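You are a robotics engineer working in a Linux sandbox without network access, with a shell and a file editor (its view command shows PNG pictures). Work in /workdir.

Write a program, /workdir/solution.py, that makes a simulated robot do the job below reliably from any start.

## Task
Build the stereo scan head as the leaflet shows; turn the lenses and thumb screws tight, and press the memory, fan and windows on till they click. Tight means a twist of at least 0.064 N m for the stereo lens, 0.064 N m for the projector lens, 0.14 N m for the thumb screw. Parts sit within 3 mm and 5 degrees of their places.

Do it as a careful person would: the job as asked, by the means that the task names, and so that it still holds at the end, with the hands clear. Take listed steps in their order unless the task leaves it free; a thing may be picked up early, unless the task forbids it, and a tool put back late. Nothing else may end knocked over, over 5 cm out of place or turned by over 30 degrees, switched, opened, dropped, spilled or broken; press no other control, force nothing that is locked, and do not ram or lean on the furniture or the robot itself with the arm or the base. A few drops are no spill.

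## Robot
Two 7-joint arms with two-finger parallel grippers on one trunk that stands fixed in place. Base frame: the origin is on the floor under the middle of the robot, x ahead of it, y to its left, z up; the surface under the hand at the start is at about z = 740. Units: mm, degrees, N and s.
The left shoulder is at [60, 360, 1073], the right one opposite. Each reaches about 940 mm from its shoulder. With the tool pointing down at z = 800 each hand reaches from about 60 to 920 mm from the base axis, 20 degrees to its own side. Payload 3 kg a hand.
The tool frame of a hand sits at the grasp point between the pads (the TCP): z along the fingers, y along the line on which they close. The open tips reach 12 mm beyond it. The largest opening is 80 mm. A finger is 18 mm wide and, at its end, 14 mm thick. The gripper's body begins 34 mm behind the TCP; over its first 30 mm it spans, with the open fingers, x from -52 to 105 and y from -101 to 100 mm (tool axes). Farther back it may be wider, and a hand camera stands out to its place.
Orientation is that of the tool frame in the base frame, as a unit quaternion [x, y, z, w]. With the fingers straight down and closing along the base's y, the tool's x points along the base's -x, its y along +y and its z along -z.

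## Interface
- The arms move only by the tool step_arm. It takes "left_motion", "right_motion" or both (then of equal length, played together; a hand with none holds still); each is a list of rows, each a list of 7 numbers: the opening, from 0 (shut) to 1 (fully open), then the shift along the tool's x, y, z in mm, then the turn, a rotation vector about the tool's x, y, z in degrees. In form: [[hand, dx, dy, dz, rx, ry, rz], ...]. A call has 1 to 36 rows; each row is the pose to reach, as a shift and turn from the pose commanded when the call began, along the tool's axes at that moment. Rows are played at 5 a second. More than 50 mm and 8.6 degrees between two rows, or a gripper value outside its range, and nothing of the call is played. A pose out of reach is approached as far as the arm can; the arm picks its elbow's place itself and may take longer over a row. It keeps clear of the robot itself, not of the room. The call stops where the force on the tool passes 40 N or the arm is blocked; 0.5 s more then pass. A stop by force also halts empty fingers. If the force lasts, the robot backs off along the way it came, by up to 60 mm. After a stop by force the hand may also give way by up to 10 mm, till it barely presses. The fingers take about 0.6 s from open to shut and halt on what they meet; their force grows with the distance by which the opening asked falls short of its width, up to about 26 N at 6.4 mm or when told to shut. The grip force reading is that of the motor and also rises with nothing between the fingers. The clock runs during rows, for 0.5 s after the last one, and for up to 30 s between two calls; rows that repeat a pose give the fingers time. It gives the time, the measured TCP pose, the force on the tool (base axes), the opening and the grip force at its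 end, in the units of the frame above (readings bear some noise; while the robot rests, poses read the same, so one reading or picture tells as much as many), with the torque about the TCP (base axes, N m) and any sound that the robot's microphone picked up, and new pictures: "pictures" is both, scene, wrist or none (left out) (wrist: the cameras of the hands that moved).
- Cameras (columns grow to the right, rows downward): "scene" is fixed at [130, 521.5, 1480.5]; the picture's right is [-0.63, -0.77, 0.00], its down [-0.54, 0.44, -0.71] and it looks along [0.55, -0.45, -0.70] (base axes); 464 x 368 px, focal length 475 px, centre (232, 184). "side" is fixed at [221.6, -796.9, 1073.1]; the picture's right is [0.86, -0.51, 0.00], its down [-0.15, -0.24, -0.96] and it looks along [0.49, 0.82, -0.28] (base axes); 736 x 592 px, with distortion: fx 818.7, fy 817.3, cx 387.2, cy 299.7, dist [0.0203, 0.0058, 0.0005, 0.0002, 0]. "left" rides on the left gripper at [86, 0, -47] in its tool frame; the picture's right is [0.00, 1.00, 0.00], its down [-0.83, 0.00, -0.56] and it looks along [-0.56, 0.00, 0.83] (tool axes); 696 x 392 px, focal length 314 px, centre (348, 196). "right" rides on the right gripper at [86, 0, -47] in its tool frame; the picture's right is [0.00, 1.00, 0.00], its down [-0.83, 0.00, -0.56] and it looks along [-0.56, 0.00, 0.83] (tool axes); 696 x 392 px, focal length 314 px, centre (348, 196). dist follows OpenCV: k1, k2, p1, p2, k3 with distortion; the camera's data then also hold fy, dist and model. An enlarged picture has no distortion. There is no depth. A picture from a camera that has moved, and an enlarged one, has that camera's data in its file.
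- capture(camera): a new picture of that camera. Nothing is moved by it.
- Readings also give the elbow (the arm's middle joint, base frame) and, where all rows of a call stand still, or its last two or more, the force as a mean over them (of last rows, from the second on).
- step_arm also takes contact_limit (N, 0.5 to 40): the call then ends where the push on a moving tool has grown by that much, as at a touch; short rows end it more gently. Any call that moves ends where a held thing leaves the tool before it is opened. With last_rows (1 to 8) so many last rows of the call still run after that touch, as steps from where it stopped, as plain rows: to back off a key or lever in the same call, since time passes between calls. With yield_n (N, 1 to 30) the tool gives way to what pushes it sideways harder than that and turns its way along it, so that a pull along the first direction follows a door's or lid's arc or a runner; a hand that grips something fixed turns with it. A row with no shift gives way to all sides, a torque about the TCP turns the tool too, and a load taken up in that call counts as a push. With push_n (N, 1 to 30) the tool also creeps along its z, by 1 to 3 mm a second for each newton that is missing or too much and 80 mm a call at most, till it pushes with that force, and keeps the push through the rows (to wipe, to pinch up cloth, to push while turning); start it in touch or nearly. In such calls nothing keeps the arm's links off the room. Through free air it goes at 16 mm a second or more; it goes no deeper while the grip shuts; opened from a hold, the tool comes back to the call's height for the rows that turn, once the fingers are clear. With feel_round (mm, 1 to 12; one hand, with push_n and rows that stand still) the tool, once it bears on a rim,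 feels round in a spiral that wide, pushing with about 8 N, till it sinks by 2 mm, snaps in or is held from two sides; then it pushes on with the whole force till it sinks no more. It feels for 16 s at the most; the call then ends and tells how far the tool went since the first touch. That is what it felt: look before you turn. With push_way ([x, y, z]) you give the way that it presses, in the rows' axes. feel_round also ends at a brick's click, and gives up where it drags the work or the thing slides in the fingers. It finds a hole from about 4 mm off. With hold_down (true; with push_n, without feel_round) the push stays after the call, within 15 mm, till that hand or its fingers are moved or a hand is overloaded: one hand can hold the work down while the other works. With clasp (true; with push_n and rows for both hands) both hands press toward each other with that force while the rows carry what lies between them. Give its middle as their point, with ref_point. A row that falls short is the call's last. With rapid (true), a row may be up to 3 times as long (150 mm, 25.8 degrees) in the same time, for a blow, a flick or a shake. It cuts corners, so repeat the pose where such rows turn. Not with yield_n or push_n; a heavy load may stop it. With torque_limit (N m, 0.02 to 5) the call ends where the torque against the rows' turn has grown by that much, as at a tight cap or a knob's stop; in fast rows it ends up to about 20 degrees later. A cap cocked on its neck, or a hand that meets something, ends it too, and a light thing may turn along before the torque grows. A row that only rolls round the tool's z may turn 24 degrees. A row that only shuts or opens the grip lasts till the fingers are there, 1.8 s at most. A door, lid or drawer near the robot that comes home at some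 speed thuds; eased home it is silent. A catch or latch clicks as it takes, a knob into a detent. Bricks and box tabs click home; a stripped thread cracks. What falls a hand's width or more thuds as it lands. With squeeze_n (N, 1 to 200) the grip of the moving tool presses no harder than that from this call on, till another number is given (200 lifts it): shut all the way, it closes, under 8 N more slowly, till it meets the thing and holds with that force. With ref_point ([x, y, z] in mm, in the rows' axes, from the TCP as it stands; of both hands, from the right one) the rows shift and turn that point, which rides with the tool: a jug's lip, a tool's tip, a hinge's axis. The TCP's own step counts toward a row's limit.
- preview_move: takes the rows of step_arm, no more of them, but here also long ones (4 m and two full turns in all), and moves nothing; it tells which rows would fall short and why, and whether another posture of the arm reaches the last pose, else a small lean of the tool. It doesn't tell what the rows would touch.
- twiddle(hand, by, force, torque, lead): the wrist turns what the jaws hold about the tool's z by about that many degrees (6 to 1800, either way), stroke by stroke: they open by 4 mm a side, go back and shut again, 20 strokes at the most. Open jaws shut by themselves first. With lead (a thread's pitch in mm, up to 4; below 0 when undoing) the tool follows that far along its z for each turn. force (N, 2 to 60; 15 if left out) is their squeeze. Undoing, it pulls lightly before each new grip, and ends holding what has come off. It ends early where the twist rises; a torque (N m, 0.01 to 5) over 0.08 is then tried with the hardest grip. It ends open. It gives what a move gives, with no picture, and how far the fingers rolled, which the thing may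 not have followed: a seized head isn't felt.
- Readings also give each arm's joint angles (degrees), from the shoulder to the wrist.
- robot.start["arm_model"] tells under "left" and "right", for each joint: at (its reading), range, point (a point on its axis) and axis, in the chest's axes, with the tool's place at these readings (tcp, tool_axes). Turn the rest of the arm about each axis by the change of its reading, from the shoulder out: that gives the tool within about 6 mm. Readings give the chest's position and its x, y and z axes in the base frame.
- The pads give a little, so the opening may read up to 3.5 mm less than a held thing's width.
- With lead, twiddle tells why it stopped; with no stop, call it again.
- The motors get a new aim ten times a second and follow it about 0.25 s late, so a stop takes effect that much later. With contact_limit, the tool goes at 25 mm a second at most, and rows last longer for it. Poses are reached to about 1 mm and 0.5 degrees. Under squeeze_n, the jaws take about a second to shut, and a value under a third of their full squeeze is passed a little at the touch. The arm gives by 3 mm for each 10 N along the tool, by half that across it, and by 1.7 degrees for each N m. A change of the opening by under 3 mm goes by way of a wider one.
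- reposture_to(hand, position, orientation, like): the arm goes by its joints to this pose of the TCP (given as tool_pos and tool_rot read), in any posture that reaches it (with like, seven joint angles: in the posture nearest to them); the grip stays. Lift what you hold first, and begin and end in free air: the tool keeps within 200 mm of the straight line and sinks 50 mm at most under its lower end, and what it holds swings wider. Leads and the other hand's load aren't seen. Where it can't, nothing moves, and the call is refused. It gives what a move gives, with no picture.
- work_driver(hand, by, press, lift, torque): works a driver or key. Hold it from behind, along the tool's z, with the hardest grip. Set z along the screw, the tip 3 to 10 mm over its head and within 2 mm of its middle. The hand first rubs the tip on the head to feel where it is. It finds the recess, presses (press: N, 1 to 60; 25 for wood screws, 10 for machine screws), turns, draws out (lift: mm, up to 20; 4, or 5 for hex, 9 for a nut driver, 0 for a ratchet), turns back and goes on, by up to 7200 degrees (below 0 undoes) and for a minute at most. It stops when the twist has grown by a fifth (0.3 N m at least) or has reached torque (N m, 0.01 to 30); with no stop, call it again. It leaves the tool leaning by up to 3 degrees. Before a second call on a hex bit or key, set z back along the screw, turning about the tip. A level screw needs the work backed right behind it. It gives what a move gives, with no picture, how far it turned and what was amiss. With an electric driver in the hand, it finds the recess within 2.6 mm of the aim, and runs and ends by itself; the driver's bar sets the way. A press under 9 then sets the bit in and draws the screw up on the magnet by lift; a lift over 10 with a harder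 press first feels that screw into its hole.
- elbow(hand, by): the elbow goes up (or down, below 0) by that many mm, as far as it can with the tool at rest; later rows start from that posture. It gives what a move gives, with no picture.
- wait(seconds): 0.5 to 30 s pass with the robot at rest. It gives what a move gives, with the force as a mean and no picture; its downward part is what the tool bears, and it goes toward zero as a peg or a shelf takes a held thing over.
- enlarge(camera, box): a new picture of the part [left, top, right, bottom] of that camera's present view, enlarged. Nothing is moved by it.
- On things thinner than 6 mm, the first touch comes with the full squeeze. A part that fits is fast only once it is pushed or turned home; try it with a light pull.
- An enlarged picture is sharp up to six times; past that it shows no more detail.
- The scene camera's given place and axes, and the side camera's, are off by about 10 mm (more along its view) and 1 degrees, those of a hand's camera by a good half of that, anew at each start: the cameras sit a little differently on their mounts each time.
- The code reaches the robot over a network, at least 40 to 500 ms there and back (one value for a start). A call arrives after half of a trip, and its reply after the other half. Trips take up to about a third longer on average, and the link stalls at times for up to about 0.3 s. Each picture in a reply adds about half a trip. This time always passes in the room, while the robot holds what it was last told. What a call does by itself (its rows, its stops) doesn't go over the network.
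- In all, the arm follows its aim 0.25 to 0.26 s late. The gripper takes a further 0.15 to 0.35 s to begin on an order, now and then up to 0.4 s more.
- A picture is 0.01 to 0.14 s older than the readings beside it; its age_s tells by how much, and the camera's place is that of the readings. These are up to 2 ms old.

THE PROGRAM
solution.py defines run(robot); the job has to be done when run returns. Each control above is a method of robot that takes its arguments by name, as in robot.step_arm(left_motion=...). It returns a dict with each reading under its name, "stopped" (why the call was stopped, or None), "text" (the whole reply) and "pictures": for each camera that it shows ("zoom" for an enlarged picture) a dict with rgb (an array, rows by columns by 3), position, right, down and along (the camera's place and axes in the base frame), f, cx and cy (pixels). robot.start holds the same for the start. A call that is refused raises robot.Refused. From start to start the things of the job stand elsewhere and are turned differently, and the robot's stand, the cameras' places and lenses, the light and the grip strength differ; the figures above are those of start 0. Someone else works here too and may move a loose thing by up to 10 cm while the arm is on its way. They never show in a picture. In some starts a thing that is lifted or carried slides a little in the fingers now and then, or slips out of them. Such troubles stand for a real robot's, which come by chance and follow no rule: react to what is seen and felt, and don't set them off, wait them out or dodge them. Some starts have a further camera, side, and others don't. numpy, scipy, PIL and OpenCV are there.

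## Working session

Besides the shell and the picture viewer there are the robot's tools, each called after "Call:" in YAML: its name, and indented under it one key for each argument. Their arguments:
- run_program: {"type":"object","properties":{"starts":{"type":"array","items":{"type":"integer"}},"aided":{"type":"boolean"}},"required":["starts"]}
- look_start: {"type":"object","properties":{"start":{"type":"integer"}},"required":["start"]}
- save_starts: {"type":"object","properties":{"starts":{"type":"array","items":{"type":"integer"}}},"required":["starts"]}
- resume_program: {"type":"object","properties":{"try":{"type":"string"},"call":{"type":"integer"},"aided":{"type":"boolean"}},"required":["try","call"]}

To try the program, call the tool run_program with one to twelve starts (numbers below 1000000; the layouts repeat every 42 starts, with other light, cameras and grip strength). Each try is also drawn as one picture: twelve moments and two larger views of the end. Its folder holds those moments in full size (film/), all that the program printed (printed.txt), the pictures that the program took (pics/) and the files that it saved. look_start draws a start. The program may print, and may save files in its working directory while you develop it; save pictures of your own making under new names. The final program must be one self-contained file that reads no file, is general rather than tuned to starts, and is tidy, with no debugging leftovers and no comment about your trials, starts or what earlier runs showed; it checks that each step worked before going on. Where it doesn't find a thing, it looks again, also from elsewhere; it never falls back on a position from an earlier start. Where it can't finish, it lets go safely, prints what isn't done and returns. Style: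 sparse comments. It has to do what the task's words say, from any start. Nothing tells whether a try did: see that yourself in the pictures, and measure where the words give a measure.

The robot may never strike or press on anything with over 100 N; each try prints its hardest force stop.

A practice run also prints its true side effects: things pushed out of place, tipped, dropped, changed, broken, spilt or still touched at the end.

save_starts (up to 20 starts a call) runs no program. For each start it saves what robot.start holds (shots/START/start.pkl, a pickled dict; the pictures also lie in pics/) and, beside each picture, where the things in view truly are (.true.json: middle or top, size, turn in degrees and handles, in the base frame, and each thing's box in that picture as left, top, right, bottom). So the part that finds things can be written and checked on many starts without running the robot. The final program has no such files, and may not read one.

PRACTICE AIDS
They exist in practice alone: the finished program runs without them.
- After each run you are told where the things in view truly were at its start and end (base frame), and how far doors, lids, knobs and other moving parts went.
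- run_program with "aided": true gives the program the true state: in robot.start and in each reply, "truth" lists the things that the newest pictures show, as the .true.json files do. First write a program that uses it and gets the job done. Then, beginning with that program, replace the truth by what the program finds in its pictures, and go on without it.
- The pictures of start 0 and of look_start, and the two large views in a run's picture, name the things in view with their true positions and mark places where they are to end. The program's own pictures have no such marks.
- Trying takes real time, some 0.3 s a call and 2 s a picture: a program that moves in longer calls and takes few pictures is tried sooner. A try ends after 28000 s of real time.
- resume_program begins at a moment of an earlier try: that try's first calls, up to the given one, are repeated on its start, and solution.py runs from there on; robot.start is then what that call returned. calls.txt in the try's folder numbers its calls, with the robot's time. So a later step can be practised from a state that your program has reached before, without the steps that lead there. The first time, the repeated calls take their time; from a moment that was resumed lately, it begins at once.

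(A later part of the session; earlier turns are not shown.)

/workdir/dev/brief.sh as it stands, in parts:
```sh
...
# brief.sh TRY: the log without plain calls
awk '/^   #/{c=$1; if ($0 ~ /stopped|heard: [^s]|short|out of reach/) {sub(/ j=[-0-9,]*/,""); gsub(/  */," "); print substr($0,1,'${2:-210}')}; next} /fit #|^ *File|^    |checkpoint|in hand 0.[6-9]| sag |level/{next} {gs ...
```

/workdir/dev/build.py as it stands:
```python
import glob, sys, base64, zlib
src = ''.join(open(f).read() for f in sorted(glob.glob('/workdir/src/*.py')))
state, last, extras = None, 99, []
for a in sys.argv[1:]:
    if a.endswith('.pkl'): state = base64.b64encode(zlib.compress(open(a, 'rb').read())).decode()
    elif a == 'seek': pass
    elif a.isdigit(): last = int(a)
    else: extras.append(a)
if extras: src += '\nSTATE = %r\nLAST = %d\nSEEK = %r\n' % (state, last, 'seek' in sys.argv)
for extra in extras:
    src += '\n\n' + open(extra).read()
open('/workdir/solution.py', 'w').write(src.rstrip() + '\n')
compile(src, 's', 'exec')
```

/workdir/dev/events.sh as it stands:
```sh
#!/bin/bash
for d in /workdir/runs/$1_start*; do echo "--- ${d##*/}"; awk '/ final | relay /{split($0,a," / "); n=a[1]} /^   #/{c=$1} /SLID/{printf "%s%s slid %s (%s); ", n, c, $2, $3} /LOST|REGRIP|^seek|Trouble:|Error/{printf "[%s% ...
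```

```bash
cd /workdir && for f in $(grep -l "^LOST the cover has left" runs/025_*/log.txt runs/029_*/log.txt runs/031_*/log.txt runs/036_*/log.txt); do echo "=== $f"; awk '/^cover \//{p=1} /checkpoint cover/{p=0} p' $f | grep -v "fit #" | sed 's/ j=[-0-9,]*//; s/  */ /g' | cut -c1-170 | head -60; done
```

```text
=== runs/025_start6/log.txt
cover / cover relay right 0.55 [ 1.45 -0. 69.92] (array([ 0., 15., 0.]), 180.0) 8
 #344 step_arm r 18 t=894 p=[836.7 -87.2 855. ] F=[0.4 0.1 0.9] w=73.6 
 #346 step_arm r 10 {'contact_limit': 8} t=897 p=[836.4 -85. 810.9] F=[ 0.5 0. -0.1] w=73.6 
 #347 step_arm r 4 t=898 p=[836.2 -85.9 810.1] F=[-0.7 0.3 0.1] w=73.6 
 #348 step_arm r 4 t=900 p=[836.1 -86. 811.1] F=[ 0. -0.6 -0.7] w=73.6 
 #349 step_arm r 4 t=901 p=[835. -85.7 810. ] F=[ 0.4 0.5 -1.1] w=73.6 
 #350 step_arm r 3 t=903 p=[834.7 -85.8 810.2] F=[1. 0.6 0.4] w=58.0 
 in hand 0.88
 #352 step_arm r 7 t=906 p=[834.5 -86.1 835.1] F=[-0.4 -0.2 -0.3] w=0.2 stopped in row 7 (right hand): the held thing left the tool; the commanded pose is now the measure
LOST the cover has left the fingers
 #353 step_arm r 3 t=907 p=[834.5 -86.1 835.1] F=[-0.1 0. -1.2] w=14.8 
 #354 step_arm r 6 t=909 p=[834.2 -85.8 873.9] F=[-0.5 -0.7 -0.2] w=14.8 
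 #355 step_arm r 16 t=912 p=[741.3 -85.5 921.4] F=[-0.7 -0.8 0.1] w=79.7 
seek cover 0.90 [828.51 -82.87 740. ] -105.04
cover / cover final right 2.86 [ 1.85 -0. 72.92] (array([ 0., 15., 0.]), 180.0) 7
 #357 step_arm r 18 t=918 p=[828.3 -84.4 858.2] F=[ 0.1 0.3 -0.8] w=71.6 
 #359 step_arm r 10 {'contact_limit': 8} t=922 p=[826.9 -84.6 812.2] F=[0.3 0.4 0.8] w=71.6 
 #360 step_arm r 4 t=923 p=[826.9 -84.6 813.2] F=[-0.2 -1.3 -0.9] w=71.6 
 #361 step_arm r 3 t=925 p=[826.4 -84.2 813.8] F=[0.8 0.1 1.7] w=58.0 
 in hand 0.87
 #363 step_arm r 7 t=927 p=[826.9 -85.8 838.2] F=[ 0.7 0.4 -3.3] w=58.0 
 #364 step_arm r 14 t=930 p=[660.9 -6.9 924.2] F=[ 1. -0.6 -2.5] w=58.0 
 sag 0.01 0.87
 #366 step_arm r 12 {'contact_limit': 6} t=935 p=[660.3 -7. 844.4] F=[ 0.3 -0.5 -2.2] w=58.0 
 #367 step_arm r 4 t=936 p=[660.5 -6.8 845.2] F=[-0.2 0.3 -3.7] w=58.0 
 #368 step_arm r 4 t=938 p=[661.4 -8. 845. ] F=[-0.1 0. -1.8] w=58.0 
 #369 step_arm r 4 t=939 p=[661.5 -8. 845.1] F=[ 0.2 -0.5 -1.8] w=58.0 
 #370 step_arm r 4 t=941 p=[661.5 -8. 845.1] F=[ 1. 0.2 -2.6] w=58.0 
 #371 step_arm r 4 t=942 p=[661.5 -8. 845.1] F=[-1. -0.1 -2.5] w=58.0 
 #372 step_arm r 4 t=944 p=[660.4 -6.7 845.4] F=[-0.7 0.6 -2.1] w=58.0 
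 #373 step_arm r 4 t=945 p=[661.4 -7.9 845.3] F=[-0.7 0.2 -2.5] w=58.0 
 #374 step_arm r 4 t=946 p=[660.4 -7.7 844.3] F=[ 0.2 0.3 -3.7] w=58.0 
 #375 step_arm r 4 t=948 p=[661.1 -6.2 845.2] F=[ 0.4 0.6 -2.2] w=58.0 
 #376 step_arm r 4 t=949 p=[661.1 -7.5 845.3] F=[-0.1 -0.4 -3.4] w=58.0 
 #377 step_arm r 21 {'push_n': 4, 'yield_n': 1.5} t=954 p=[660.8 -7.7 829.3] F=[0.3 0.2 0.6] w=58.0 
 level [ 0.02 -0.48 -0.49] [-0.27 0.28 -0.07]
 #378 step_arm r 5 {'push_n': 1} t=956 p=[660.8 -7.7 829.4] F=[ 0.4 -0.1 -3.9] w=58.3 
 #379 step_arm r 3 t=957 p=[661.1 -7.2 830.3] F=[ 0.5 -0.3 -0.4] w=66.0 
 #380 step_arm r 7 t=959 p=[660.7 -7.5 874.9] F=[-0.3 0.5 -0.9] w=66.0 
 left [-0.38 -0.17] -0.08 0.69
=== runs/031_start49/log.txt
cover / cover relay right 1.14 [ 1.45 -0.24 69.92] (array([15.12, -0.49, 0. ]), 95.81082693553543) 8 58.40 None
 #525 step_arm r 19 t=1305 p=[811.7 -58.4 855.5] F=[ 0.3 -0.4 0.3] w=74.1 
 #527 step_arm r 10 {'contact_limit': 8} t=1308 p=[811.9 -59.6 809.2] F=[-0.7 0.6 -0.8] w=74.1 
 #528 step_arm r 4 t=1310 p=[811.6 -58.3 810.3] F=[-0.7 -0.3 -0.5] w=74.1 
 #529 step_arm r 3 t=1312 p=[811.7 -58.7 810.2] F=[ 1.3 0.8 -0.9] w=58.0 
 in hand 0.92
 #531 step_arm r 7 t=1315 p=[812. -57.6 835.2] F=[0.3 0.2 0.4] w=0.2 stopped in row 7 (right hand): the held thing left the tool; the commanded pose is now the measured o
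LOST the cover has left the fingers
 #532 step_arm r 3 t=1317 p=[812. -57.6 835.2] F=[ 0.7 -0.2 -0.9] w=10.0 
 #533 step_arm r 7 t=1319 p=[811.4 -55.7 876.3] F=[ 0.3 -0.1 0.1] w=10.0 
== checkpoint seek call 533
 #534 step_arm r 21 t=1324 p=[828.3 -57.7 999.3] F=[0.2 0. 0. ] w=79.6 
 #536 step_arm r 21 t=1329 p=[ 772.6 -127.2 988.6] F=[-0.6 -0.6 0.1] w=79.6 
 #538 step_arm r 16 t=1333 p=[743.4 -16.2 986.5] F=[-0.8 -0.6 -0.8] w=79.6 
 spot cover 0.87 [803.31 -57.58 740. ]
cover / cover final right 2.41 [ 1.13 -0. 72.38] (array([9.94, 1.11, 0. ]), 96.364770593277) 7 58 None
 #540 step_arm r 25 t=1344 p=[803.4 -58.4 856.2] F=[-0.7 0.3 0.1] w=71.8 
 #542 step_arm r 10 {'contact_limit': 8} t=1348 p=[802.2 -59.2 812.5] F=[ 0.2 -0.5 0.8] w=71.8 
 #543 step_arm r 4 t=1349 p=[802.2 -59.2 812.5] F=[-0.5 -0.4 -0.1] w=71.8 
 #544 step_arm r 4 t=1351 p=[802.6 -59.1 812.9] F=[-0.9 0.4 -0.5] w=71.8 
 #545 step_arm r 4 t=1352 p=[802.7 -59.1 812.2] F=[ 0. 0. -0.4] w=71.8 
 #546 step_arm r 4 t=1354 p=[802.8 -59. 812.5] F=[0.4 0.1 0.9] w=71.8 
 #547 step_arm r 3 t=1356 p=[802.7 -59. 812.6] F=[-0.2 1. 0.3] w=58.2 
 in hand 0.86
 #549 step_arm r 7 t=1358 p=[802.3 -58.7 835.7] F=[-0.1 0.2 -2.3] w=58.2 
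 #550 step_arm r 12 t=1360 p=[758.7 -41.8 934.1] F=[-0.8 0.1 0.9] w=0.0 stopped in row 7 (right hand): the held thing left the tool; the commanded pose is now the measure
LOST the cover has left the fingers
 #551 step_arm r 3 t=1362 p=[759.5 -43.2 932.2] F=[ 0.6 0. -0.7] w=9.7 
 #552 step_arm r 6 t=1364 p=[759.1 -43.1 972.8] F=[ 0. 0.3 -0.3] w=9.7 
== checkpoint seek call 552
 #553 step_arm r 18 t=1368 p=[776.1 -40. 998.4] F=[ 0.2 -0.1 -0.1] w=79.6 
 #555 step_arm r 21 t=1373 p=[ 718.8 -108.2 988.6] F=[ 0. -0.3 -0.3] w=79.6 
 #557 step_arm r 16 t=1377 p=[689.8 0.1 987.6] F=[ 0.8 -0.8 0.1] w=79.6 
 spot cover 0.84 [802.7 -57.74 740. ]
cover / cover final right 2.36 [ 0.68 -0. 75.74] (array([4.97, 0.56, 0. ]), 96.4039441483308) 7 58 None
 #559 step_arm r 23 t=1388 p=[802.6 -58.1 859.9] F=[-0.5 0.3 -0.1] w=72.0 
 #561 step_arm r 10 {'contact_limit': 8} t=1391 p=[802.4 -58.8 816.8] F=[ 0.3 -0.3 0.1] w=72.0 
 #562 step_arm r 4 t=1392 p=[802.2 -58.7 815.8] F=[0.2 0.1 0.2] w=72.0 
 #563 step_arm r 4 t=1394 p=[801.7 -57.7 815.2] F=[ 0. -0.1 -0.3] w=72.0 
 #564 step_arm r 4 t=1395 p=[802.1 -59.1 815.2] F=[ 0.6 -0.3 0.8] w=72.0 
 #565 step_arm r 4 t=1397 p=[802.7 -57.9 816.3] F=[-0.1 -0.1 0. ] w=72.0 
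 #566 step_arm r 3 t=1399 p=[802.4 -57.8 815.5] F=[ 0.4 0.6 -0.1] w=57.8 
 in hand 0.84
 #568 step_arm r 7 t=1402 p=[802.4 -58.9 842.5] F=[-0.5 0.1 0.5] w=0.0 stopped in row 7 (right hand): the held thing left the tool; the commanded pose is now the measured
LOST the cover has left the fingers
 #569 step_arm r 3 t=1404 p=[802.4 -59.2 841.3] F=[ 0.4 0.2 -0.5] w=10.2 
 #570 step_arm r 6 t=1406 p=[801.8 -60.5 881.2] F=[-0.2 0.5 0.3] w=10.2 
== checkpoint seek call 570
 #571 step_arm r 19 t=1410 p=[ 819.2 -57. 1000.4] F=[ 0.8 1.1 -0.3] w=80.3 
 #573 step_arm r 21 t=1415 p=[ 762.6 -127. 988.3] F=[-0.2 -0.7 -0.5] w=80.3 
 #575 step_arm r 16 t=1419 p=[732.1 -18.8 988.5] F=[ 0.1 0.8 -0.6] w=80.3 
 spot cover 0.87 [802.63 -58.75 740. ]
cover / cover final right 1.71 [ 0.5 -0. 71.74] (array([4.97, 0.54, 0. ]), 96.15658588032655) 7 58 None
 #577 step_arm r 24 t=1430 p=[803.8 -58.5 857. ] F=[0.3 0.3 0.8] w=72.2 
 #579 step_arm r 10 {'contact_limit': 8} t=1434 p=[802.7 -58.4 811.1] F=[-0.6 -0.3 -0.2] w=72.2 
 #580 step_arm r 4 t=1435 p=[803. -59.2 811.2] F=[-0.8 -0.1 -0.1] w=72.2 
 #581 step_arm r 4 t=1436 p=[802.9 -59.2 811.1] F=[ 0.2 -0.1 0.2] w=72.2 
 #582 step_arm r 4 t=1438 p=[802.4 -59.3 812.3] F=[ 0.6 -0.2 0. ] w=72.2 
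 #583 step_arm r 3 t=1440 p=[802.4 -59.3 812.2] F=[ 0.5 1.5 -0.4] w=58.2 
 in hand 0.85
```

```bash
cd /workdir && python3 dev/build.py dev/x_run.py
```

```text
(no output)
```

Call:
run_program:
  starts: [20,21,22,23,24,25,26,27,28,29,30,31]

```text
start 20: the program ran to its end; ended at 1897 s after 678 calls; force stops 0; side effects: none; picture: runs/037_start20/film.png
truly, at the start (base frame, mm): scanner chassis middle [686.0, -10.0, 782.0], turned -92.0 degrees; processor board middle [688.0, 293.0, 746.0], turned -80.0 degrees; copper heat sink middle [564.0, 153.0, 750.0], turned -120.0 degrees; camera module middle [564.0, -234.0, 756.0], turned -100.0 degrees; camera module middle [568.0, -308.0, 756.0], turned -62.0 degrees; pattern projector middle [537.0, -407.0, 755.0], turned -109.0 degrees; stripe slide middle [759.0, -404.0, 748.0], turned -72.0 degrees; texture camera middle [832.0, -264.0, 768.0], turned -70.0 degrees; drying cartridge middle [621.0, -412.0, 755.0], turned -95.0 degrees; scanner cover middle [818.0, -28.0, 776.0], turned -100.0 degrees; cooling fan middle [531.0, 220.0, 746.0], turned -123.0 degrees; memory module middle [810.0, 223.0, 770.0], turned -96.0 degrees; stereo lens middle [696.0, -246.0, 757.0], turned -83.0 degrees; stereo lens middle [639.0, -279.0, 757.0], turned -89.0 degrees; projector lens middle [756.0, -253.0, 757.0], turned -60.0 degrees; thumb screw middle [818.0, 298.0, 758.0], turned -96.0 degrees
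truly, at the end (base frame, mm): scanner chassis middle [686.0, -11.0, 782.0], turned -92.0 degrees; processor board middle [688.0, 51.0, 771.0], turned -92.0 degrees; copper heat sink middle [688.0, 65.0, 779.0], turned -92.0 degrees; camera module middle [690.0, 114.0, 772.0], turned -92.0 degrees; camera module middle [682.0, -136.0, 772.0], turned -92.0 degrees; pattern projector middle [685.0, -29.0, 771.0], turned -91.0 degrees; stripe slide middle [686.0, -29.0, 787.0], turned -91.0 degrees; texture camera middle [684.0, -69.0, 784.0], turned -92.0 degrees; drying cartridge middle [683.0, -100.0, 771.0], turned -67.0 degrees; scanner cover middle [686.0, -11.0, 792.0], turned -92.0 degrees; cooling fan middle [688.0, 65.0, 791.0], turned -92.0 degrees; memory module middle [687.0, 29.0, 779.0], turned -92.0 degrees; stereo lens middle [690.0, 114.0, 801.0], turned -56.0 degrees; stereo lens middle [682.0, -136.0, 801.0], turned -76.0 degrees; projector lens middle [685.0, -29.0, 797.0], turned -59.0 degrees; thumb screw middle [691.0, 159.0, 829.0], turned -146.0 degrees

start 21: the program ran to its end; ended at 2058 s after 617 calls; force stops 0; side effects: none; picture: runs/037_start21/film.png
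truly, at the start (base frame, mm): scanner chassis middle [662.0, -2.0, 782.0], turned -94.0 degrees; processor board middle [677.0, 308.0, 746.0], turned -113.0 degrees; copper heat sink middle [573.0, 228.0, 750.0], turned -110.0 degrees; camera module middle [514.0, -154.0, 756.0], turned -98.0 degrees; camera module middle [552.0, -323.0, 756.0], turned -65.0 degrees; pattern projector middle [581.0, -396.0, 755.0], turned -78.0 degrees; stripe slide middle [640.0, -423.0, 748.0], turned -67.0 degrees; texture camera middle [708.0, -292.0, 768.0], turned -99.0 degrees; drying cartridge middle [870.0, -338.0, 755.0], turned -120.0 degrees; scanner cover middle [816.0, 17.0, 776.0], turned -80.0 degrees; cooling fan middle [602.0, 335.0, 746.0], turned -98.0 degrees; memory module middle [842.0, 296.0, 770.0], turned -76.0 degrees; stereo lens middle [564.0, -154.0, 757.0], turned -78.0 degrees; stereo lens middle [649.0, -278.0, 757.0], turned -79.0 degrees; projector lens middle [802.0, -216.0, 757.0], turned -65.0 degrees; thumb screw middle [823.0, 370.0, 758.0], turned -76.0 degrees
truly, at the end (base frame, mm): scanner chassis middle [660.0, -4.0, 782.0], turned -93.0 degrees; processor board middle [665.0, 58.0, 770.0], turned -91.0 degrees; copper heat sink middle [665.0, 71.0, 779.0], turned -91.0 degrees; camera module middle [667.0, 121.0, 772.0], turned -93.0 degrees; camera module middle [653.0, -128.0, 772.0], turned -93.0 degrees; pattern projector middle [659.0, -21.0, 771.0], turned -93.0 degrees; stripe slide middle [659.0, -21.0, 787.0], turned -93.0 degrees; texture camera middle [657.0, -61.0, 784.0], turned -93.0 degrees; drying cartridge middle [655.0, -92.0, 771.0], turned 177.0 degrees; scanner cover middle [660.0, -3.0, 792.0], turned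 -93.0 degrees; cooling fan middle [665.0, 71.0, 791.0], turned -91.0 degrees; memory module middle [664.0, 36.0, 778.0], turned -92.0 degrees; stereo lens middle [667.0, 121.0, 801.0], turned -81.0 degrees; stereo lens middle [653.0, -128.0, 801.0], turned -53.0 degrees; projector lens middle [659.0, -21.0, 797.0], turned -52.0 degrees; thumb screw middle [669.0, 166.0, 829.0], turned -138.0 degrees

start 22: the program ran to its end; ended at 1994 s after 742 calls; force stops 0; side effects: none; picture: runs/037_start22/film.png
truly, at the start (base frame, mm): scanner chassis middle [643.0, 0.0, 782.0], turned -90.0 degrees; processor board middle [682.0, 273.0, 746.0], turned -76.0 degrees; copper heat sink middle [593.0, 249.0, 750.0], turned -115.0 degrees; camera module middle [535.0, -161.0, 756.0], turned -81.0 degrees; camera module middle [605.0, -230.0, 756.0], turned -99.0 degrees; pattern projector middle [613.0, -413.0, 755.0], turned -82.0 degrees; stripe slide middle [763.0, -307.0, 748.0], turned -64.0 degrees; texture camera middle [785.0, -183.0, 768.0], turned -95.0 degrees; drying cartridge middle [800.0, -356.0, 755.0], turned -98.0 degrees; scanner cover middle [783.0, 32.0, 776.0], turned -86.0 degrees; cooling fan middle [541.0, 319.0, 746.0], turned -92.0 degrees; memory module middle [849.0, 295.0, 770.0], turned -89.0 degrees; stereo lens middle [670.0, -260.0, 757.0], turned -109.0 degrees; stereo lens middle [536.0, -245.0, 757.0], turned -59.0 degrees; projector lens middle [800.0, -228.0, 757.0], turned -83.0 degrees; thumb screw middle [848.0, 371.0, 758.0], turned -89.0 degrees
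truly, at the end (base frame, mm): scanner chassis middle [642.0, -1.0, 782.0], turned -90.0 degrees; processor board middle [643.0, 61.0, 771.0], turned -90.0 degrees; copper heat sink middle [643.0, 74.0, 779.0], turned -90.0 degrees; camera module middle [643.0, 124.0, 772.0], turned -90.0 degrees; camera module middle [642.0, -126.0, 772.0], turned -90.0 degrees; pattern projector middle [642.0, -19.0, 771.0], turned -90.0 degrees; stripe slide middle [643.0, -19.0, 787.0], turned -88.0 degrees; texture camera middle [642.0, -59.0, 784.0], turned -90.0 degrees; drying cartridge middle [642.0, -90.0, 771.0], turned -69.0 degrees; scanner cover middle [642.0, -1.0, 792.0], turned -91.0 degrees; cooling fan middle [643.0, 74.0, 791.0], turned -90.0 degrees; memory module middle [642.0, 39.0, 779.0], turned -91.0 degrees; stereo lens middle [642.0, -126.0, 801.0], turned -94.0 degrees; stereo lens middle [643.0, 124.0, 801.0], turned -28.0 degrees; projector lens middle [642.0, -19.0, 797.0], turned -82.0 degrees; thumb screw middle [643.0, 169.0, 829.0], turned -149.0 degrees

start 23: the program ran to its end; ended at 2208 s after 730 calls; force stops 0; side effects: none; picture: runs/037_start23/film.png
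truly, at the start (base frame, mm): scanner chassis middle [648.0, -1.0, 782.0], turned -84.0 degrees; processor board middle [665.0, 304.0, 746.0], turned -73.0 degrees; copper heat sink middle [554.0, 214.0, 750.0], turned -78.0 degrees; camera module middle [603.0, -236.0, 756.0], turned -105.0 degrees; camera module middle [651.0, -330.0, 756.0], turned -73.0 degrees; pattern projector middle [568.0, -386.0, 755.0], turned -88.0 degrees; stripe slide middle [760.0, -380.0, 748.0], turned -95.0 degrees; texture camera middle [797.0, -347.0, 768.0], turned -93.0 degrees; drying cartridge middle [722.0, -266.0, 755.0], turned -100.0 degrees; scanner cover middle [830.0, -35.0, 776.0], turned -81.0 degrees; cooling fan middle [573.0, 326.0, 746.0], turned -65.0 degrees; memory module middle [816.0, 231.0, 770.0], turned -106.0 degrees; stereo lens middle [539.0, -161.0, 757.0], turned -95.0 degrees; stereo lens middle [659.0, -276.0, 757.0], turned -104.0 degrees; projector lens middle [812.0, -270.0, 757.0], turned -63.0 degrees; thumb screw middle [836.0, 304.0, 758.0], turned -106.0 degrees
truly, at the end (base frame, mm): scanner chassis middle [648.0, -2.0, 782.0], turned -83.0 degrees; processor board middle [641.0, 60.0, 771.0], turned -83.0 degrees; copper heat sink middle [639.0, 74.0, 779.0], turned -84.0 degrees; camera module middle [634.0, 123.0, 772.0], turned -83.0 degrees; camera module middle [663.0, -125.0, 772.0], turned -83.0 degrees; pattern projector middle [650.0, -19.0, 771.0], turned -83.0 degrees; stripe slide middle [651.0, -19.0, 787.0], turned -84.0 degrees; texture camera middle [655.0, -59.0, 784.0], turned -84.0 degrees; drying cartridge middle [658.0, -90.0, 771.0], turned -78.0 degrees; scanner cover middle [647.0, -1.0, 792.0], turned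 -83.0 degrees; cooling fan middle [639.0, 74.0, 791.0], turned -83.0 degrees; memory module middle [643.0, 39.0, 778.0], turned -84.0 degrees; stereo lens middle [634.0, 123.0, 801.0], turned -72.0 degrees; stereo lens middle [663.0, -125.0, 801.0], turned -97.0 degrees; projector lens middle [650.0, -19.0, 797.0], turned -26.0 degrees; thumb screw middle [629.0, 167.0, 829.0], turned -159.0 degrees

start 24: the program ran to its end; ended at 2476 s after 777 calls; force stops 0; side effects: none; picture: runs/037_start24/film.png
truly, at the start (base frame, mm): scanner chassis middle [647.0, -2.0, 782.0], turned -93.0 degrees; processor board middle [750.0, 215.0, 746.0], turned -98.0 degrees; copper heat sink middle [556.0, 131.0, 750.0], turned -124.0 degrees; camera module middle [608.0, -258.0, 756.0], turned -76.0 degrees; camera module middle [623.0, -363.0, 756.0], turned -111.0 degrees; pattern projector middle [657.0, -431.0, 755.0], turned -85.0 degrees; stripe slide middle [784.0, -370.0, 748.0], turned -104.0 degrees; texture camera middle [775.0, -327.0, 768.0], turned -68.0 degrees; drying cartridge middle [729.0, -314.0, 755.0], turned -127.0 degrees; scanner cover middle [818.0, -45.0, 776.0], turned -86.0 degrees; cooling fan middle [655.0, 245.0, 746.0], turned -62.0 degrees; memory module middle [819.0, 230.0, 770.0], turned -95.0 degrees; stereo lens middle [680.0, -265.0, 757.0], turned -94.0 degrees; stereo lens middle [746.0, -271.0, 757.0], turned -86.0 degrees; projector lens middle [738.0, -220.0, 757.0], turned -67.0 degrees; thumb screw middle [826.0, 305.0, 758.0], turned -95.0 degrees
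truly, at the end (base frame, mm): scanner chassis middle [646.0, -3.0, 782.0], turned -93.0 degrees; processor board middle [649.0, 59.0, 771.0], turned -93.0 degrees; copper heat sink middle [650.0, 73.0, 779.0], turned -93.0 degrees; camera module middle [652.0, 122.0, 772.0], turned -93.0 degrees; camera module middle [641.0, -127.0, 772.0], turned -93.0 degrees; pattern projector middle [646.0, -20.0, 771.0], turned -93.0 degrees; stripe slide middle [645.0, -20.0, 787.0], turned -92.0 degrees; texture camera middle [643.0, -60.0, 784.0], turned 87.0 degrees; drying cartridge middle [642.0, -91.0, 771.0], turned -85.0 degrees; scanner cover middle [646.0, -3.0, 792.0], turned -93.0 degrees; cooling fan middle [650.0, 73.0, 791.0], turned -93.0 degrees; memory module middle [648.0, 38.0, 779.0], turned -93.0 degrees; stereo lens middle [652.0, 122.0, 801.0], turned 115.0 degrees; stereo lens middle [641.0, -127.0, 801.0], turned -74.0 degrees; projector lens middle [646.0, -20.0, 797.0], turned -9.0 degrees; thumb screw middle [654.0, 167.0, 829.0], turned -158.0 degrees

start 25: the program ran to its end; ended at 2132 s after 751 calls; force stops 0; side effects: none; picture: runs/037_start25/film.png
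truly, at the start (base frame, mm): scanner chassis middle [681.0, 28.0, 782.0], turned -94.0 degrees; processor board middle [651.0, 283.0, 746.0], turned -84.0 degrees; copper heat sink middle [580.0, 193.0, 750.0], turned -111.0 degrees; camera module middle [580.0, -108.0, 756.0], turned -120.0 degrees; camera module middle [673.0, -338.0, 756.0], turned -97.0 degrees; pattern projector middle [533.0, -276.0, 755.0], turned -91.0 degrees; stripe slide middle [564.0, -415.0, 748.0], turned -89.0 degrees; texture camera middle [824.0, -306.0, 768.0], turned -70.0 degrees; drying cartridge middle [675.0, -421.0, 755.0], turned -56.0 degrees; scanner cover middle [793.0, -27.0, 776.0], turned -93.0 degrees; cooling fan middle [544.0, 256.0, 746.0], turned -109.0 degrees; memory module middle [869.0, 198.0, 770.0], turned -117.0 degrees; stereo lens middle [648.0, -216.0, 757.0], turned -81.0 degrees; stereo lens middle [674.0, -282.0, 757.0], turned -98.0 degrees; projector lens middle [747.0, -248.0, 757.0], turned -99.0 degrees; thumb screw middle [904.0, 266.0, 758.0], turned -117.0 degrees
truly, at the end (base frame, mm): scanner chassis middle [681.0, 27.0, 782.0], turned -94.0 degrees; processor board middle [685.0, 89.0, 771.0], turned -94.0 degrees; copper heat sink middle [686.0, 102.0, 779.0], turned -93.0 degrees; camera module middle [689.0, 152.0, 772.0], turned -93.0 degrees; camera module middle [673.0, -97.0, 772.0], turned -94.0 degrees; pattern projector middle [680.0, 9.0, 771.0], turned -94.0 degrees; stripe slide middle [680.0, 9.0, 787.0], turned -94.0 degrees; texture camera middle [678.0, -30.0, 784.0], turned -94.0 degrees; drying cartridge middle [675.0, -61.0, 771.0], turned -30.0 degrees; scanner cover middle [681.0, 27.0, 792.0], turned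 -94.0 degrees; cooling fan middle [686.0, 102.0, 791.0], turned -93.0 degrees; memory module middle [683.0, 67.0, 779.0], turned -94.0 degrees; stereo lens middle [689.0, 152.0, 801.0], turned -86.0 degrees; stereo lens middle [673.0, -97.0, 801.0], turned -87.0 degrees; projector lens middle [680.0, 9.0, 797.0], turned -102.0 degrees; thumb screw middle [692.0, 197.0, 829.0], turned 146.0 degrees

start 26: the program ran to its end; ended at 2289 s after 748 calls; force stops 0; side effects: none; picture: runs/037_start26/film.png
truly, at the start (base frame, mm): scanner chassis middle [689.0, -15.0, 782.0], turned -83.0 degrees; processor board middle [679.0, 278.0, 746.0], turned -89.0 degrees; copper heat sink middle [567.0, 175.0, 750.0], turned -69.0 degrees; camera module middle [589.0, -135.0, 756.0], turned -64.0 degrees; camera module middle [619.0, -253.0, 756.0], turned -57.0 degrees; pattern projector middle [601.0, -427.0, 755.0], turned -120.0 degrees; stripe slide middle [785.0, -422.0, 748.0], turned -110.0 degrees; texture camera middle [667.0, -335.0, 768.0], turned -92.0 degrees; drying cartridge middle [733.0, -330.0, 755.0], turned -93.0 degrees; scanner cover middle [841.0, -17.0, 776.0], turned -92.0 degrees; cooling fan middle [558.0, 255.0, 746.0], turned -94.0 degrees; memory module middle [902.0, 274.0, 770.0], turned -58.0 degrees; stereo lens middle [690.0, -259.0, 757.0], turned -60.0 degrees; stereo lens middle [542.0, -234.0, 757.0], turned -93.0 degrees; projector lens middle [816.0, -253.0, 757.0], turned -108.0 degrees; thumb screw middle [862.0, 339.0, 758.0], turned -58.0 degrees
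truly, at the end (base frame, mm): scanner chassis middle [690.0, -15.0, 782.0], turned -83.0 degrees; processor board middle [682.0, 47.0, 771.0], turned -83.0 degrees; copper heat sink middle [680.0, 59.0, 779.0], turned -83.0 degrees; camera module middle [674.0, 109.0, 772.0], turned -84.0 degrees; camera module middle [705.0, -139.0, 772.0], turned -82.0 degrees; pattern projector middle [692.0, -33.0, 771.0], turned -82.0 degrees; stripe slide middle [692.0, -33.0, 787.0], turned -84.0 degrees; texture camera middle [697.0, -72.0, 784.0], turned -83.0 degrees; drying cartridge middle [701.0, -104.0, 771.0], turned -56.0 degrees; scanner cover middle [690.0, -15.0, 792.0], turned -83.0 degrees; cooling fan middle [680.0, 59.0, 791.0], turned -83.0 degrees; memory module middle [684.0, 25.0, 779.0], turned -83.0 degrees; stereo lens middle [705.0, -139.0, 801.0], turned -56.0 degrees; stereo lens middle [674.0, 109.0, 801.0], turned -72.0 degrees; projector lens middle [692.0, -33.0, 797.0], turned -88.0 degrees; thumb screw middle [669.0, 154.0, 829.0], turned -117.0 degrees

start 27: the program ran to its end; ended at 3761 s after 1001 calls; force stops 0; side effects: sc screw1 on the floor; picture: runs/037_start27/film.png
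truly, at the start (base frame, mm): scanner chassis middle [705.0, 10.0, 782.0], turned -88.0 degrees; processor board middle [692.0, 287.0, 746.0], turned -105.0 degrees; copper heat sink middle [520.0, 167.0, 750.0], turned -69.0 degrees; camera module middle [669.0, -309.0, 756.0], turned -66.0 degrees; camera module middle [522.0, -201.0, 756.0], turned -63.0 degrees; pattern projector middle [551.0, -415.0, 755.0], turned -96.0 degrees; stripe slide middle [754.0, -329.0, 748.0], turned -92.0 degrees; texture camera middle [813.0, -332.0, 768.0], turned -65.0 degrees; drying cartridge middle [857.0, -384.0, 755.0], turned -72.0 degrees; scanner cover middle [840.0, -25.0, 776.0], turned -96.0 degrees; cooling fan middle [590.0, 264.0, 746.0], turned -94.0 degrees; memory module middle [846.0, 218.0, 770.0], turned -103.0 degrees; stereo lens middle [594.0, -177.0, 757.0], turned -60.0 degrees; stereo lens middle [689.0, -246.0, 757.0], turned -121.0 degrees; projector lens middle [820.0, -249.0, 757.0], turned -99.0 degrees; thumb screw middle [863.0, 292.0, 758.0], turned -103.0 degrees
truly, at the end (base frame, mm): scanner chassis middle [705.0, 10.0, 782.0], turned -88.0 degrees; processor board middle [704.0, 73.0, 771.0], turned -88.0 degrees; copper heat sink middle [703.0, 86.0, 779.0], turned -88.0 degrees; camera module middle [708.0, -115.0, 772.0], turned -87.0 degrees; camera module middle [701.0, 135.0, 772.0], turned -87.0 degrees; pattern projector middle [705.0, -8.0, 771.0], turned -87.0 degrees; stripe slide middle [705.0, -8.0, 787.0], turned -88.0 degrees; texture camera middle [706.0, -48.0, 784.0], turned -89.0 degrees; drying cartridge middle [707.0, -78.0, 771.0], turned -116.0 degrees; scanner cover middle [704.0, 10.0, 792.0], turned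 -88.0 degrees; cooling fan middle [703.0, 86.0, 791.0], turned -88.0 degrees; memory module middle [704.0, 51.0, 778.0], turned -88.0 degrees; stereo lens middle [701.0, 135.0, 801.0], turned -11.0 degrees; stereo lens middle [708.0, -115.0, 801.0], turned -119.0 degrees; projector lens middle [705.0, -8.0, 797.0], turned -111.0 degrees; thumb screw middle [863.0, 292.0, 758.0], turned -103.0 degrees
15 Trouble('the thumb screw is nowhere to be seen')

start 28: the program ran to its end; ended at 2197 s after 810 calls; force stops 0; side effects: none; picture: runs/037_start28/film.png
truly, at the start (base frame, mm): scanner chassis middle [718.0, 18.0, 782.0], turned -92.0 degrees; processor board middle [684.0, 283.0, 746.0], turned -92.0 degrees; copper heat sink middle [566.0, 169.0, 750.0], turned -96.0 degrees; camera module middle [621.0, -184.0, 756.0], turned -111.0 degrees; camera module middle [683.0, -343.0, 756.0], turned -81.0 degrees; pattern projector middle [657.0, -433.0, 755.0], turned -71.0 degrees; stripe slide middle [761.0, -417.0, 748.0], turned -117.0 degrees; texture camera middle [738.0, -331.0, 768.0], turned -105.0 degrees; drying cartridge middle [715.0, -423.0, 755.0], turned -111.0 degrees; scanner cover middle [854.0, 1.0, 776.0], turned -93.0 degrees; cooling fan middle [571.0, 281.0, 746.0], turned -56.0 degrees; memory module middle [815.0, 268.0, 770.0], turned -83.0 degrees; stereo lens middle [571.0, -170.0, 757.0], turned -94.0 degrees; stereo lens middle [661.0, -259.0, 757.0], turned -117.0 degrees; projector lens middle [801.0, -276.0, 757.0], turned -87.0 degrees; thumb screw middle [806.0, 343.0, 758.0], turned -83.0 degrees
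truly, at the end (base frame, mm): scanner chassis middle [718.0, 16.0, 782.0], turned -92.0 degrees; processor board middle [720.0, 78.0, 771.0], turned -92.0 degrees; copper heat sink middle [720.0, 91.0, 779.0], turned -91.0 degrees; camera module middle [722.0, 141.0, 772.0], turned -2.0 degrees; camera module middle [714.0, -109.0, 772.0], turned -91.0 degrees; pattern projector middle [718.0, -2.0, 771.0], turned -92.0 degrees; stripe slide middle [718.0, -2.0, 787.0], turned -92.0 degrees; texture camera middle [716.0, -42.0, 784.0], turned -92.0 degrees; drying cartridge middle [715.0, -73.0, 771.0], turned -82.0 degrees; scanner cover middle [718.0, 16.0, 792.0], turned -92.0 degrees; cooling fan middle [720.0, 91.0, 791.0], turned -91.0 degrees; memory module middle [719.0, 56.0, 779.0], turned -92.0 degrees; stereo lens middle [722.0, 141.0, 801.0], turned -65.0 degrees; stereo lens middle [714.0, -109.0, 801.0], turned -118.0 degrees; projector lens middle [718.0, -2.0, 797.0], turned -80.0 degrees; thumb screw middle [713.0, -154.0, 829.0], turned -156.0 degrees

start 29: the program ran to its end; ended at 2008 s after 696 calls; force stops 0; side effects: none; picture: runs/037_start29/film.png
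truly, at the start (base frame, mm): scanner chassis middle [652.0, 17.0, 782.0], turned -80.0 degrees; processor board middle [679.0, 298.0, 746.0], turned -83.0 degrees; copper heat sink middle [605.0, 254.0, 750.0], turned -77.0 degrees; camera module middle [530.0, -146.0, 756.0], turned -63.0 degrees; camera module middle [538.0, -224.0, 756.0], turned -87.0 degrees; pattern projector middle [530.0, -420.0, 755.0], turned -90.0 degrees; stripe slide middle [694.0, -362.0, 748.0], turned -81.0 degrees; texture camera middle [812.0, -304.0, 768.0], turned -76.0 degrees; drying cartridge middle [708.0, -418.0, 755.0], turned -116.0 degrees; scanner cover middle [846.0, -24.0, 776.0], turned -91.0 degrees; cooling fan middle [575.0, 326.0, 746.0], turned -75.0 degrees; memory module middle [770.0, 202.0, 770.0], turned -127.0 degrees; stereo lens middle [668.0, -245.0, 757.0], turned -100.0 degrees; stereo lens middle [643.0, -332.0, 757.0], turned -106.0 degrees; projector lens middle [760.0, -190.0, 757.0], turned -111.0 degrees; thumb screw middle [816.0, 262.0, 758.0], turned -127.0 degrees
truly, at the end (base frame, mm): scanner chassis middle [652.0, 17.0, 782.0], turned -79.0 degrees; processor board middle [641.0, 78.0, 771.0], turned -79.0 degrees; copper heat sink middle [639.0, 92.0, 779.0], turned -80.0 degrees; camera module middle [630.0, 140.0, 772.0], turned -79.0 degrees; camera module middle [676.0, -106.0, 772.0], turned -80.0 degrees; pattern projector middle [656.0, 0.0, 771.0], turned -79.0 degrees; stripe slide middle [656.0, -1.0, 787.0], turned -79.0 degrees; texture camera middle [663.0, -40.0, 784.0], turned -80.0 degrees; drying cartridge middle [669.0, -70.0, 771.0], turned -75.0 degrees; scanner cover middle [653.0, 17.0, 792.0], turned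 -79.0 degrees; cooling fan middle [639.0, 92.0, 791.0], turned -79.0 degrees; memory module middle [645.0, 57.0, 779.0], turned -79.0 degrees; stereo lens middle [630.0, 140.0, 801.0], turned -74.0 degrees; stereo lens middle [676.0, -106.0, 801.0], turned -82.0 degrees; projector lens middle [656.0, 0.0, 797.0], turned -41.0 degrees; thumb screw middle [621.0, 184.0, 829.0], turned -152.0 degrees

start 30: the program ran to its end; ended at 2205 s after 617 calls; force stops 0; side effects: none; picture: runs/037_start30/film.png
truly, at the start (base frame, mm): scanner chassis middle [669.0, 7.0, 782.0], turned -82.0 degrees; processor board middle [545.0, 155.0, 746.0], turned -93.0 degrees; copper heat sink middle [544.0, 235.0, 750.0], turned -124.0 degrees; camera module middle [535.0, -186.0, 756.0], turned -77.0 degrees; camera module middle [566.0, -269.0, 756.0], turned -112.0 degrees; pattern projector middle [567.0, -430.0, 755.0], turned -117.0 degrees; stripe slide middle [574.0, -363.0, 748.0], turned -71.0 degrees; texture camera middle [739.0, -333.0, 768.0], turned -68.0 degrees; drying cartridge middle [696.0, -348.0, 755.0], turned -112.0 degrees; scanner cover middle [821.0, 37.0, 776.0], turned -81.0 degrees; cooling fan middle [624.0, 333.0, 746.0], turned -86.0 degrees; memory module middle [883.0, 287.0, 770.0], turned -78.0 degrees; stereo lens middle [566.0, -118.0, 757.0], turned -121.0 degrees; stereo lens middle [685.0, -278.0, 757.0], turned -103.0 degrees; projector lens middle [763.0, -268.0, 757.0], turned -100.0 degrees; thumb screw middle [867.0, 361.0, 758.0], turned -78.0 degrees
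truly, at the end (base frame, mm): scanner chassis middle [668.0, 7.0, 782.0], turned -81.0 degrees; processor board middle [659.0, 68.0, 771.0], turned -81.0 degrees; copper heat sink middle [657.0, 81.0, 779.0], turned -81.0 degrees; camera module middle [650.0, 130.0, 772.0], turned -81.0 degrees; camera module middle [687.0, -117.0, 772.0], turned -81.0 degrees; pattern projector middle [671.0, -11.0, 771.0], turned -81.0 degrees; stripe slide middle [671.0, -11.0, 787.0], turned -81.0 degrees; texture camera middle [677.0, -51.0, 784.0], turned -82.0 degrees; drying cartridge middle [681.0, -81.0, 771.0], turned -59.0 degrees; scanner cover middle [668.0, 7.0, 792.0], turned -81.0 degrees; cooling fan middle [657.0, 81.0, 791.0], turned -81.0 degrees; memory module middle [662.0, 46.0, 779.0], turned -82.0 degrees; stereo lens middle [650.0, 130.0, 801.0], turned -95.0 degrees; stereo lens middle [687.0, -117.0, 801.0], turned -93.0 degrees; projector lens middle [671.0, -11.0, 797.0], turned -74.0 degrees; thumb screw middle [643.0, 175.0, 829.0], turned -155.0 degrees

start 31: the program ran to its end; ended at 2040 s after 704 calls; force stops 0; side effects: none; picture: runs/037_start31/film.png
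truly, at the start (base frame, mm): scanner chassis middle [649.0, 0.0, 782.0], turned -97.0 degrees; processor board middle [649.0, 315.0, 746.0], turned -88.0 degrees; copper heat sink middle [540.0, 241.0, 750.0], turned -68.0 degrees; camera module middle [552.0, -264.0, 756.0], turned -101.0 degrees; camera module middle [627.0, -340.0, 756.0], turned -71.0 degrees; pattern projector middle [587.0, -418.0, 755.0], turned -67.0 degrees; stripe slide middle [533.0, -383.0, 748.0], turned -124.0 degrees; texture camera middle [780.0, -326.0, 768.0], turned -102.0 degrees; drying cartridge middle [684.0, -300.0, 755.0], turned -79.0 degrees; scanner cover middle [841.0, -83.0, 776.0], turned -104.0 degrees; cooling fan middle [595.0, 229.0, 746.0], turned -106.0 degrees; memory module middle [814.0, 182.0, 770.0], turned -63.0 degrees; stereo lens middle [553.0, -189.0, 757.0], turned -62.0 degrees; stereo lens middle [644.0, -246.0, 757.0], turned -61.0 degrees; projector lens middle [735.0, -233.0, 757.0], turned -100.0 degrees; thumb screw middle [779.0, 250.0, 758.0], turned -63.0 degrees
truly, at the end (base frame, mm): scanner chassis middle [649.0, -2.0, 782.0], turned -97.0 degrees; processor board middle [657.0, 60.0, 771.0], turned -97.0 degrees; copper heat sink middle [658.0, 73.0, 779.0], turned 82.0 degrees; camera module middle [664.0, 123.0, 772.0], turned -97.0 degrees; camera module middle [635.0, -126.0, 772.0], turned -97.0 degrees; pattern projector middle [648.0, -19.0, 771.0], turned -97.0 degrees; stripe slide middle [648.0, -20.0, 787.0], turned -97.0 degrees; texture camera middle [643.0, -59.0, 784.0], turned -97.0 degrees; drying cartridge middle [640.0, -90.0, 771.0], turned -25.0 degrees; scanner cover middle [650.0, -2.0, 792.0], turned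 -97.0 degrees; cooling fan middle [658.0, 73.0, 791.0], turned -97.0 degrees; memory module middle [654.0, 38.0, 779.0], turned -97.0 degrees; stereo lens middle [664.0, 123.0, 801.0], turned -39.0 degrees; stereo lens middle [635.0, -126.0, 801.0], turned -53.0 degrees; projector lens middle [648.0, -19.0, 797.0], turned -1.0 degrees; thumb screw middle [669.0, 167.0, 829.0], turned -126.0 degrees
```

```bash
cd /workdir && for s in 20 21 22 23 24 25 26 27 28 29 30 31; do echo "=== $s"; grep -nE "^LOST|^REGRIP|   SLID |wide sight|^relocate|Traceback|crack|passed its limit|blocked|feel_round" runs/037_start$s/log.txt | sed 's/ j=[-0-9,]*//' | cut -c1-120; done
```

```text
=== 20
215:LOST the camera module has left the fingers
500:relocate 0.46 [0.26 0.67] -0.04
=== 21
467:relocate 0.56 [-0.3  -1.51] 0.36
640:LOST the red window is not where it was
=== 22
228:   wide sight 0.66 [5.99 0.14] -0.10
246:relocate 0.53 [-2.11  0.66] 0.06
552:relocate 0.53 [-0.09 -0.06] 0.03
=== 23
520:relocate 0.63 [ 0.29 -0.16] -0.00
=== 24
339:LOST the stereo lens has left the fingers
360:LOST the stereo lens has left the fingers
545:LOST the texture camera has left the fingers
571:   SLID 1.19 0.80
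615:relocate 0.55 [0.02 0.37] -0.03
=== 25
188:LOST the camera module is not where it was
569:relocate 0.59 [-0.05  0.08] -0.08
=== 26
57:REGRIP the board has slid in the fingers
133:   SLID 2.15 0.84
297:LOST the projector lens has left the fingers
313:LOST the projector lens is not where it was
569:relocate 0.57 [0.14 0.12] -0.00
=== 27
164:LOST the pattern projector is not where it was
263:LOST the stripe slide has left the fingers
549:relocate 0.60 [-0.15 -0.17] -0.01
604:LOST the thumb screw has left the fingers
628:LOST the thumb screw has left the fingers
1053:Traceback (most recent call last):
1078:Traceback (most recent call last):
=== 28
92:LOST the heat sink has left the fingers
260:LOST the camera module has left the fingers
586:   SLID 1.54 0.84
627:relocate 0.58 [0.18 0.04] 0.00
=== 29
522:relocate 0.44 [0.3  1.62] 0.05
=== 30
255:   SLID 1.27 0.89
469:relocate 0.62 [0.08 0.02] -0.02
=== 31
77:LOST the heat sink has left the fingers
101:   SLID 13.26 0.58
539:relocate 0.59 [0.13 0.05] 0.00
```

```bash
cd /workdir && awk '/^board \//{p=1} /checkpoint fan/{p=0} p' runs/037_start21/log.txt | sed 's/ j=[-0-9,]*//; s/  */ /g' | cut -c1-190 | head -60
```

```text
board / processor board final left 6.22 [-11.35 0. 16.38] (array([ 9.18, -3.97, 0. ]), -113.386513278339) 7 33.60 None
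 #37 step_arm l 30 t=110 p=[681.7 319. 801.9] F=[-0.8 -0.1 0.3] M=0.010 g=0 w=48.1 
 fit #38 ['BOARD'] moved [0.42 0.23 0. ] [-0. -0. -0.08] support 0.94 1.00
 #39 step_arm l 10 {'contact_limit': 8} t=114 p=[681.5 318.5 756.2] F=[-0.6 0.8 -0.1] M=0.030 g=0 w=48.1 
 #40 step_arm l 4 t=116 p=[681.5 318.6 756.3] F=[ 1.2 -0.5 -0.8] M=0.010 g=0 w=48.1 
 #41 step_arm l 4 t=118 p=[680.2 318.2 756.4] F=[ 0.4 -0.1 -0.6] M=-0.010 g=0 w=48.1 
 #42 step_arm l 4 t=119 p=[680.2 318.2 756.4] F=[ 0.5 -0.6 0.1] M=0.000 g=0 w=48.1 
 #43 step_arm l 4 t=121 p=[680.6 317.4 756.2] F=[-0.5 -0.1 -0.1] M=0.000 g=0 w=48.1 
 #44 step_arm l 4 t=123 p=[680.7 317.4 756.3] F=[-0.3 0.7 -1.1] M=0.020 g=0 w=48.1 
 #45 step_arm l 3 t=125 p=[681. 317.9 756. ] F=[0.1 0.1 0. ] M=0.000 g=45 w=32.6 
 fit #46 ['BOARD'] moved [-0.12 -0.19 0.26] [-0.18 -0.53 -0.02] support 0.94 0.43
 in hand 0.94
 #47 step_arm l 7 {'contact_limit': 10} t=128 p=[681.2 318.2 781.5] F=[ 0.6 -0.4 -0.6] M=0.000 g=45 w=32.6 
 #48 step_arm l 18 t=133 p=[665.6 70.1 822.5] F=[ 0.3 -0.4 -0.2] M=-0.020 g=45 w=32.6 
 fit #49 ['BOARD'] moved [ 0. -0.03 -0.16] [-0. 0. 0.] support 0.76 0.43
 sag 0.16 0.76
 fit #50 ['CHASSIS'] moved [-0.37 -0.17 0. ] [-0. 0. 0.] support 0.84 0.25
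 #51 step_arm l 7 {'contact_limit': 6} t=137 p=[665.8 70.4 790.5] F=[0.3 0.8 0.8] M=0.010 g=45 w=32.6 
 #52 step_arm l 4 t=139 p=[665.8 70.3 790.5] F=[-0.1 0.3 0.2] M=0.000 g=45 w=32.6 
 #53 step_arm l 4 t=141 p=[666.1 69.7 790.4] F=[0. 0.3 0.3] M=-0.020 g=45 w=32.6 
 #54 step_arm l 15 {'push_n': 4, 'yield_n': 1.5} t=144 p=[666.3 70.1 781.1] F=[ 0.8 -1.4 3.2] M=-0.080 g=45 w=32.6 
 level [-0.14 0.08 0.12] [ 0.18 -0.09 -0.02]
 #55 step_arm l 5 {'push_n': 1} t=146 p=[666.3 70.3 781.1] F=[0.6 1. 3.1] M=0.010 g=45 w=32.6 
 #56 step_arm l 3 t=149 p=[665.3 69.9 780. ] F=[-0.8 -0.2 0.5] M=-0.010 g=0 w=40.5 
 #57 step_arm l 7 t=151 p=[666. 70.1 824.8] F=[ 1.2 -0.1 0.9] M=0.000 g=0 w=40.5 
 fit #58 ['BOARD'] moved [-0.21 -0.06 0. ] [-0. 0. 1.86] support 0.85 1.00
 left [-0.55 -0.04] 1.85 0.85
== checkpoint board call 58
heat sink / heat sink final right 4.09 [ 0. -0. 25.5] (array([-0., 0., 0.]), 69.78005007583472) 7 28 None
 #59 step_arm l 17 t=157 p=[ 479.6 430.8 1029.8] F=[0.2 0.1 0.4] M=-0.010 g=0 w=40.5 
 #60 step_arm r 30 t=164 p=[572.7 228.2 810.6] F=[ 0.2 -0.5 0.9] M=0.030 g=0 w=41.9 
 fit #61 ['SINK'] moved [-0.1 0.13 -0. ] [-0. 0. 0.13] support 0.88 1.00
 #62 step_arm r 10 {'contact_limit': 8} t=168 p=[572.4 226.6 765.2] F=[-0.1 -0.2 0.2] M=-0.010 g=0 w=41.9 
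 #63 step_arm r 4 t=169 p=[572.4 226.6 765.3] F=[1. 0.6 0.4] M=0.010 g=0 w=41.9 
 #64 step_arm r 4 t=171 p=[573.1 227.8 765.1] F=[-0.3 0.3 0.4] M=0.020 g=0 w=41.9 
 #65 step_arm r 4 t=172 p=[572.3 227.7 765.7] F=[-0.3 0.1 -0.6] M=0.030 g=0 w=41.9 
 #66 step_arm r 3 t=174 p=[572.2 227.7 765.7] F=[-0.6 0.3 0. ] M=0.000 g=44 w=27.3 
 fit #67 ['SINK'] moved [-0.1 -0.09 -0.29] [-0.04 0.07 -0.38] support 0.91 0.72
 in hand 0.91
 #68 step_arm r 7 {'contact_limit': 10} t=177 p=[572.3 227.4 791. ] F=[ 0.3 -0.9 -0.1] M=0.010 g=45 w=27.3 
 #69 step_arm r 13 t=181 p=[666.8 73.3 837.2] F=[ 0.1 0.2 -0.9] M=-0.020 g=45 w=27.3 
 fit #70 ['SINK'] moved [-0.01 -0.01 0.15] [ 0. -0. 0.] support 0.92 0.72
 sag -0.15 0.92
 fit #71 ['BOARD'] moved [-0.19 0.22 0. ] [-0. 0. -0.13] support 0.85 0.83
 #72 step_arm r 7 {'contact_limit': 6} t=185 p=[666.3 73. 804.6] F=[-0.6 0.4 -1.3] M=-0.010 g=46 w=27.3 
 #73 step_arm r 16 {'push_n': 4, 'yield_n': 1.5} t=189 p=[666.4 73.1 794. ] F=[-1.9 -0.6 3.4] M=-0.040 g=45 w=27.3 
 level [-0.2 0.25 0.2 ] [ 0.16 -0.16 0.23]
 #74 step_arm r 5 {'push_n': 1} t=191 p=[666. 72.9 794.3] F=[ 0.6 -0.5 -1. ] M=-0.010 g=45 w=27.3 
 #75 step_arm r 3 t=192 p=[666. 72.9 793.6] F=[ 0.6 -0.4 0.4] M=0.030 g=0 w=35.3 
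 #76 step_arm r 7 t=195 p=[666.7 72.8 839.3] F=[1. 0.6 0.1] M=0.020 g=0 w=35.3 
 fit #77 ['SINK'] moved [-0.44 -0.18 0. ] [-0. 0. -0.08] support 0.90 0.77
 left [-0.46 -0.36] 0.07 0.90
== checkpoint heat sink call 77
memory / memory module final left 5.95 [-0. -0. 22.] (array([ 0., -0., 0.]), 14.2559261961024) 7 3 None
 #78 step_arm r 16 t=200 p=[ 479.9 -429.4 1029.2] F=[-0.9 0.3 0.2] M=-0.030 g=0 w=35.3 
 #79 step_arm l 22 t=206 p=[830.7 343.3 839.8] F=[ 0.9 -0.9 1. ] M=0.000 g=0 w=16.5 
 #81 step_arm l 5 t=208 p=[842.4 296.5 825.3] F=[-0.1 -0.6 -0.2] M=0.020 g=0 w=16.5 
 fit #82 ['MEMORY'] moved [ 0.3 0.65 -0. ] [ 0. -0. -0.49] support 0.87 0.69
 #83 step_arm l 10 {'contact_limit': 8} t=212 p=[842.3 296.2 780.5] F=[0.4 1.1 0.9] M=0.000 g=0 w=16.5 
 #84 step_arm l 3 t=214 p=[842.2 296.2 780.5] F=[ 0.1 -0.6 0. ] M=0.020 g=45 w=2.2 
```

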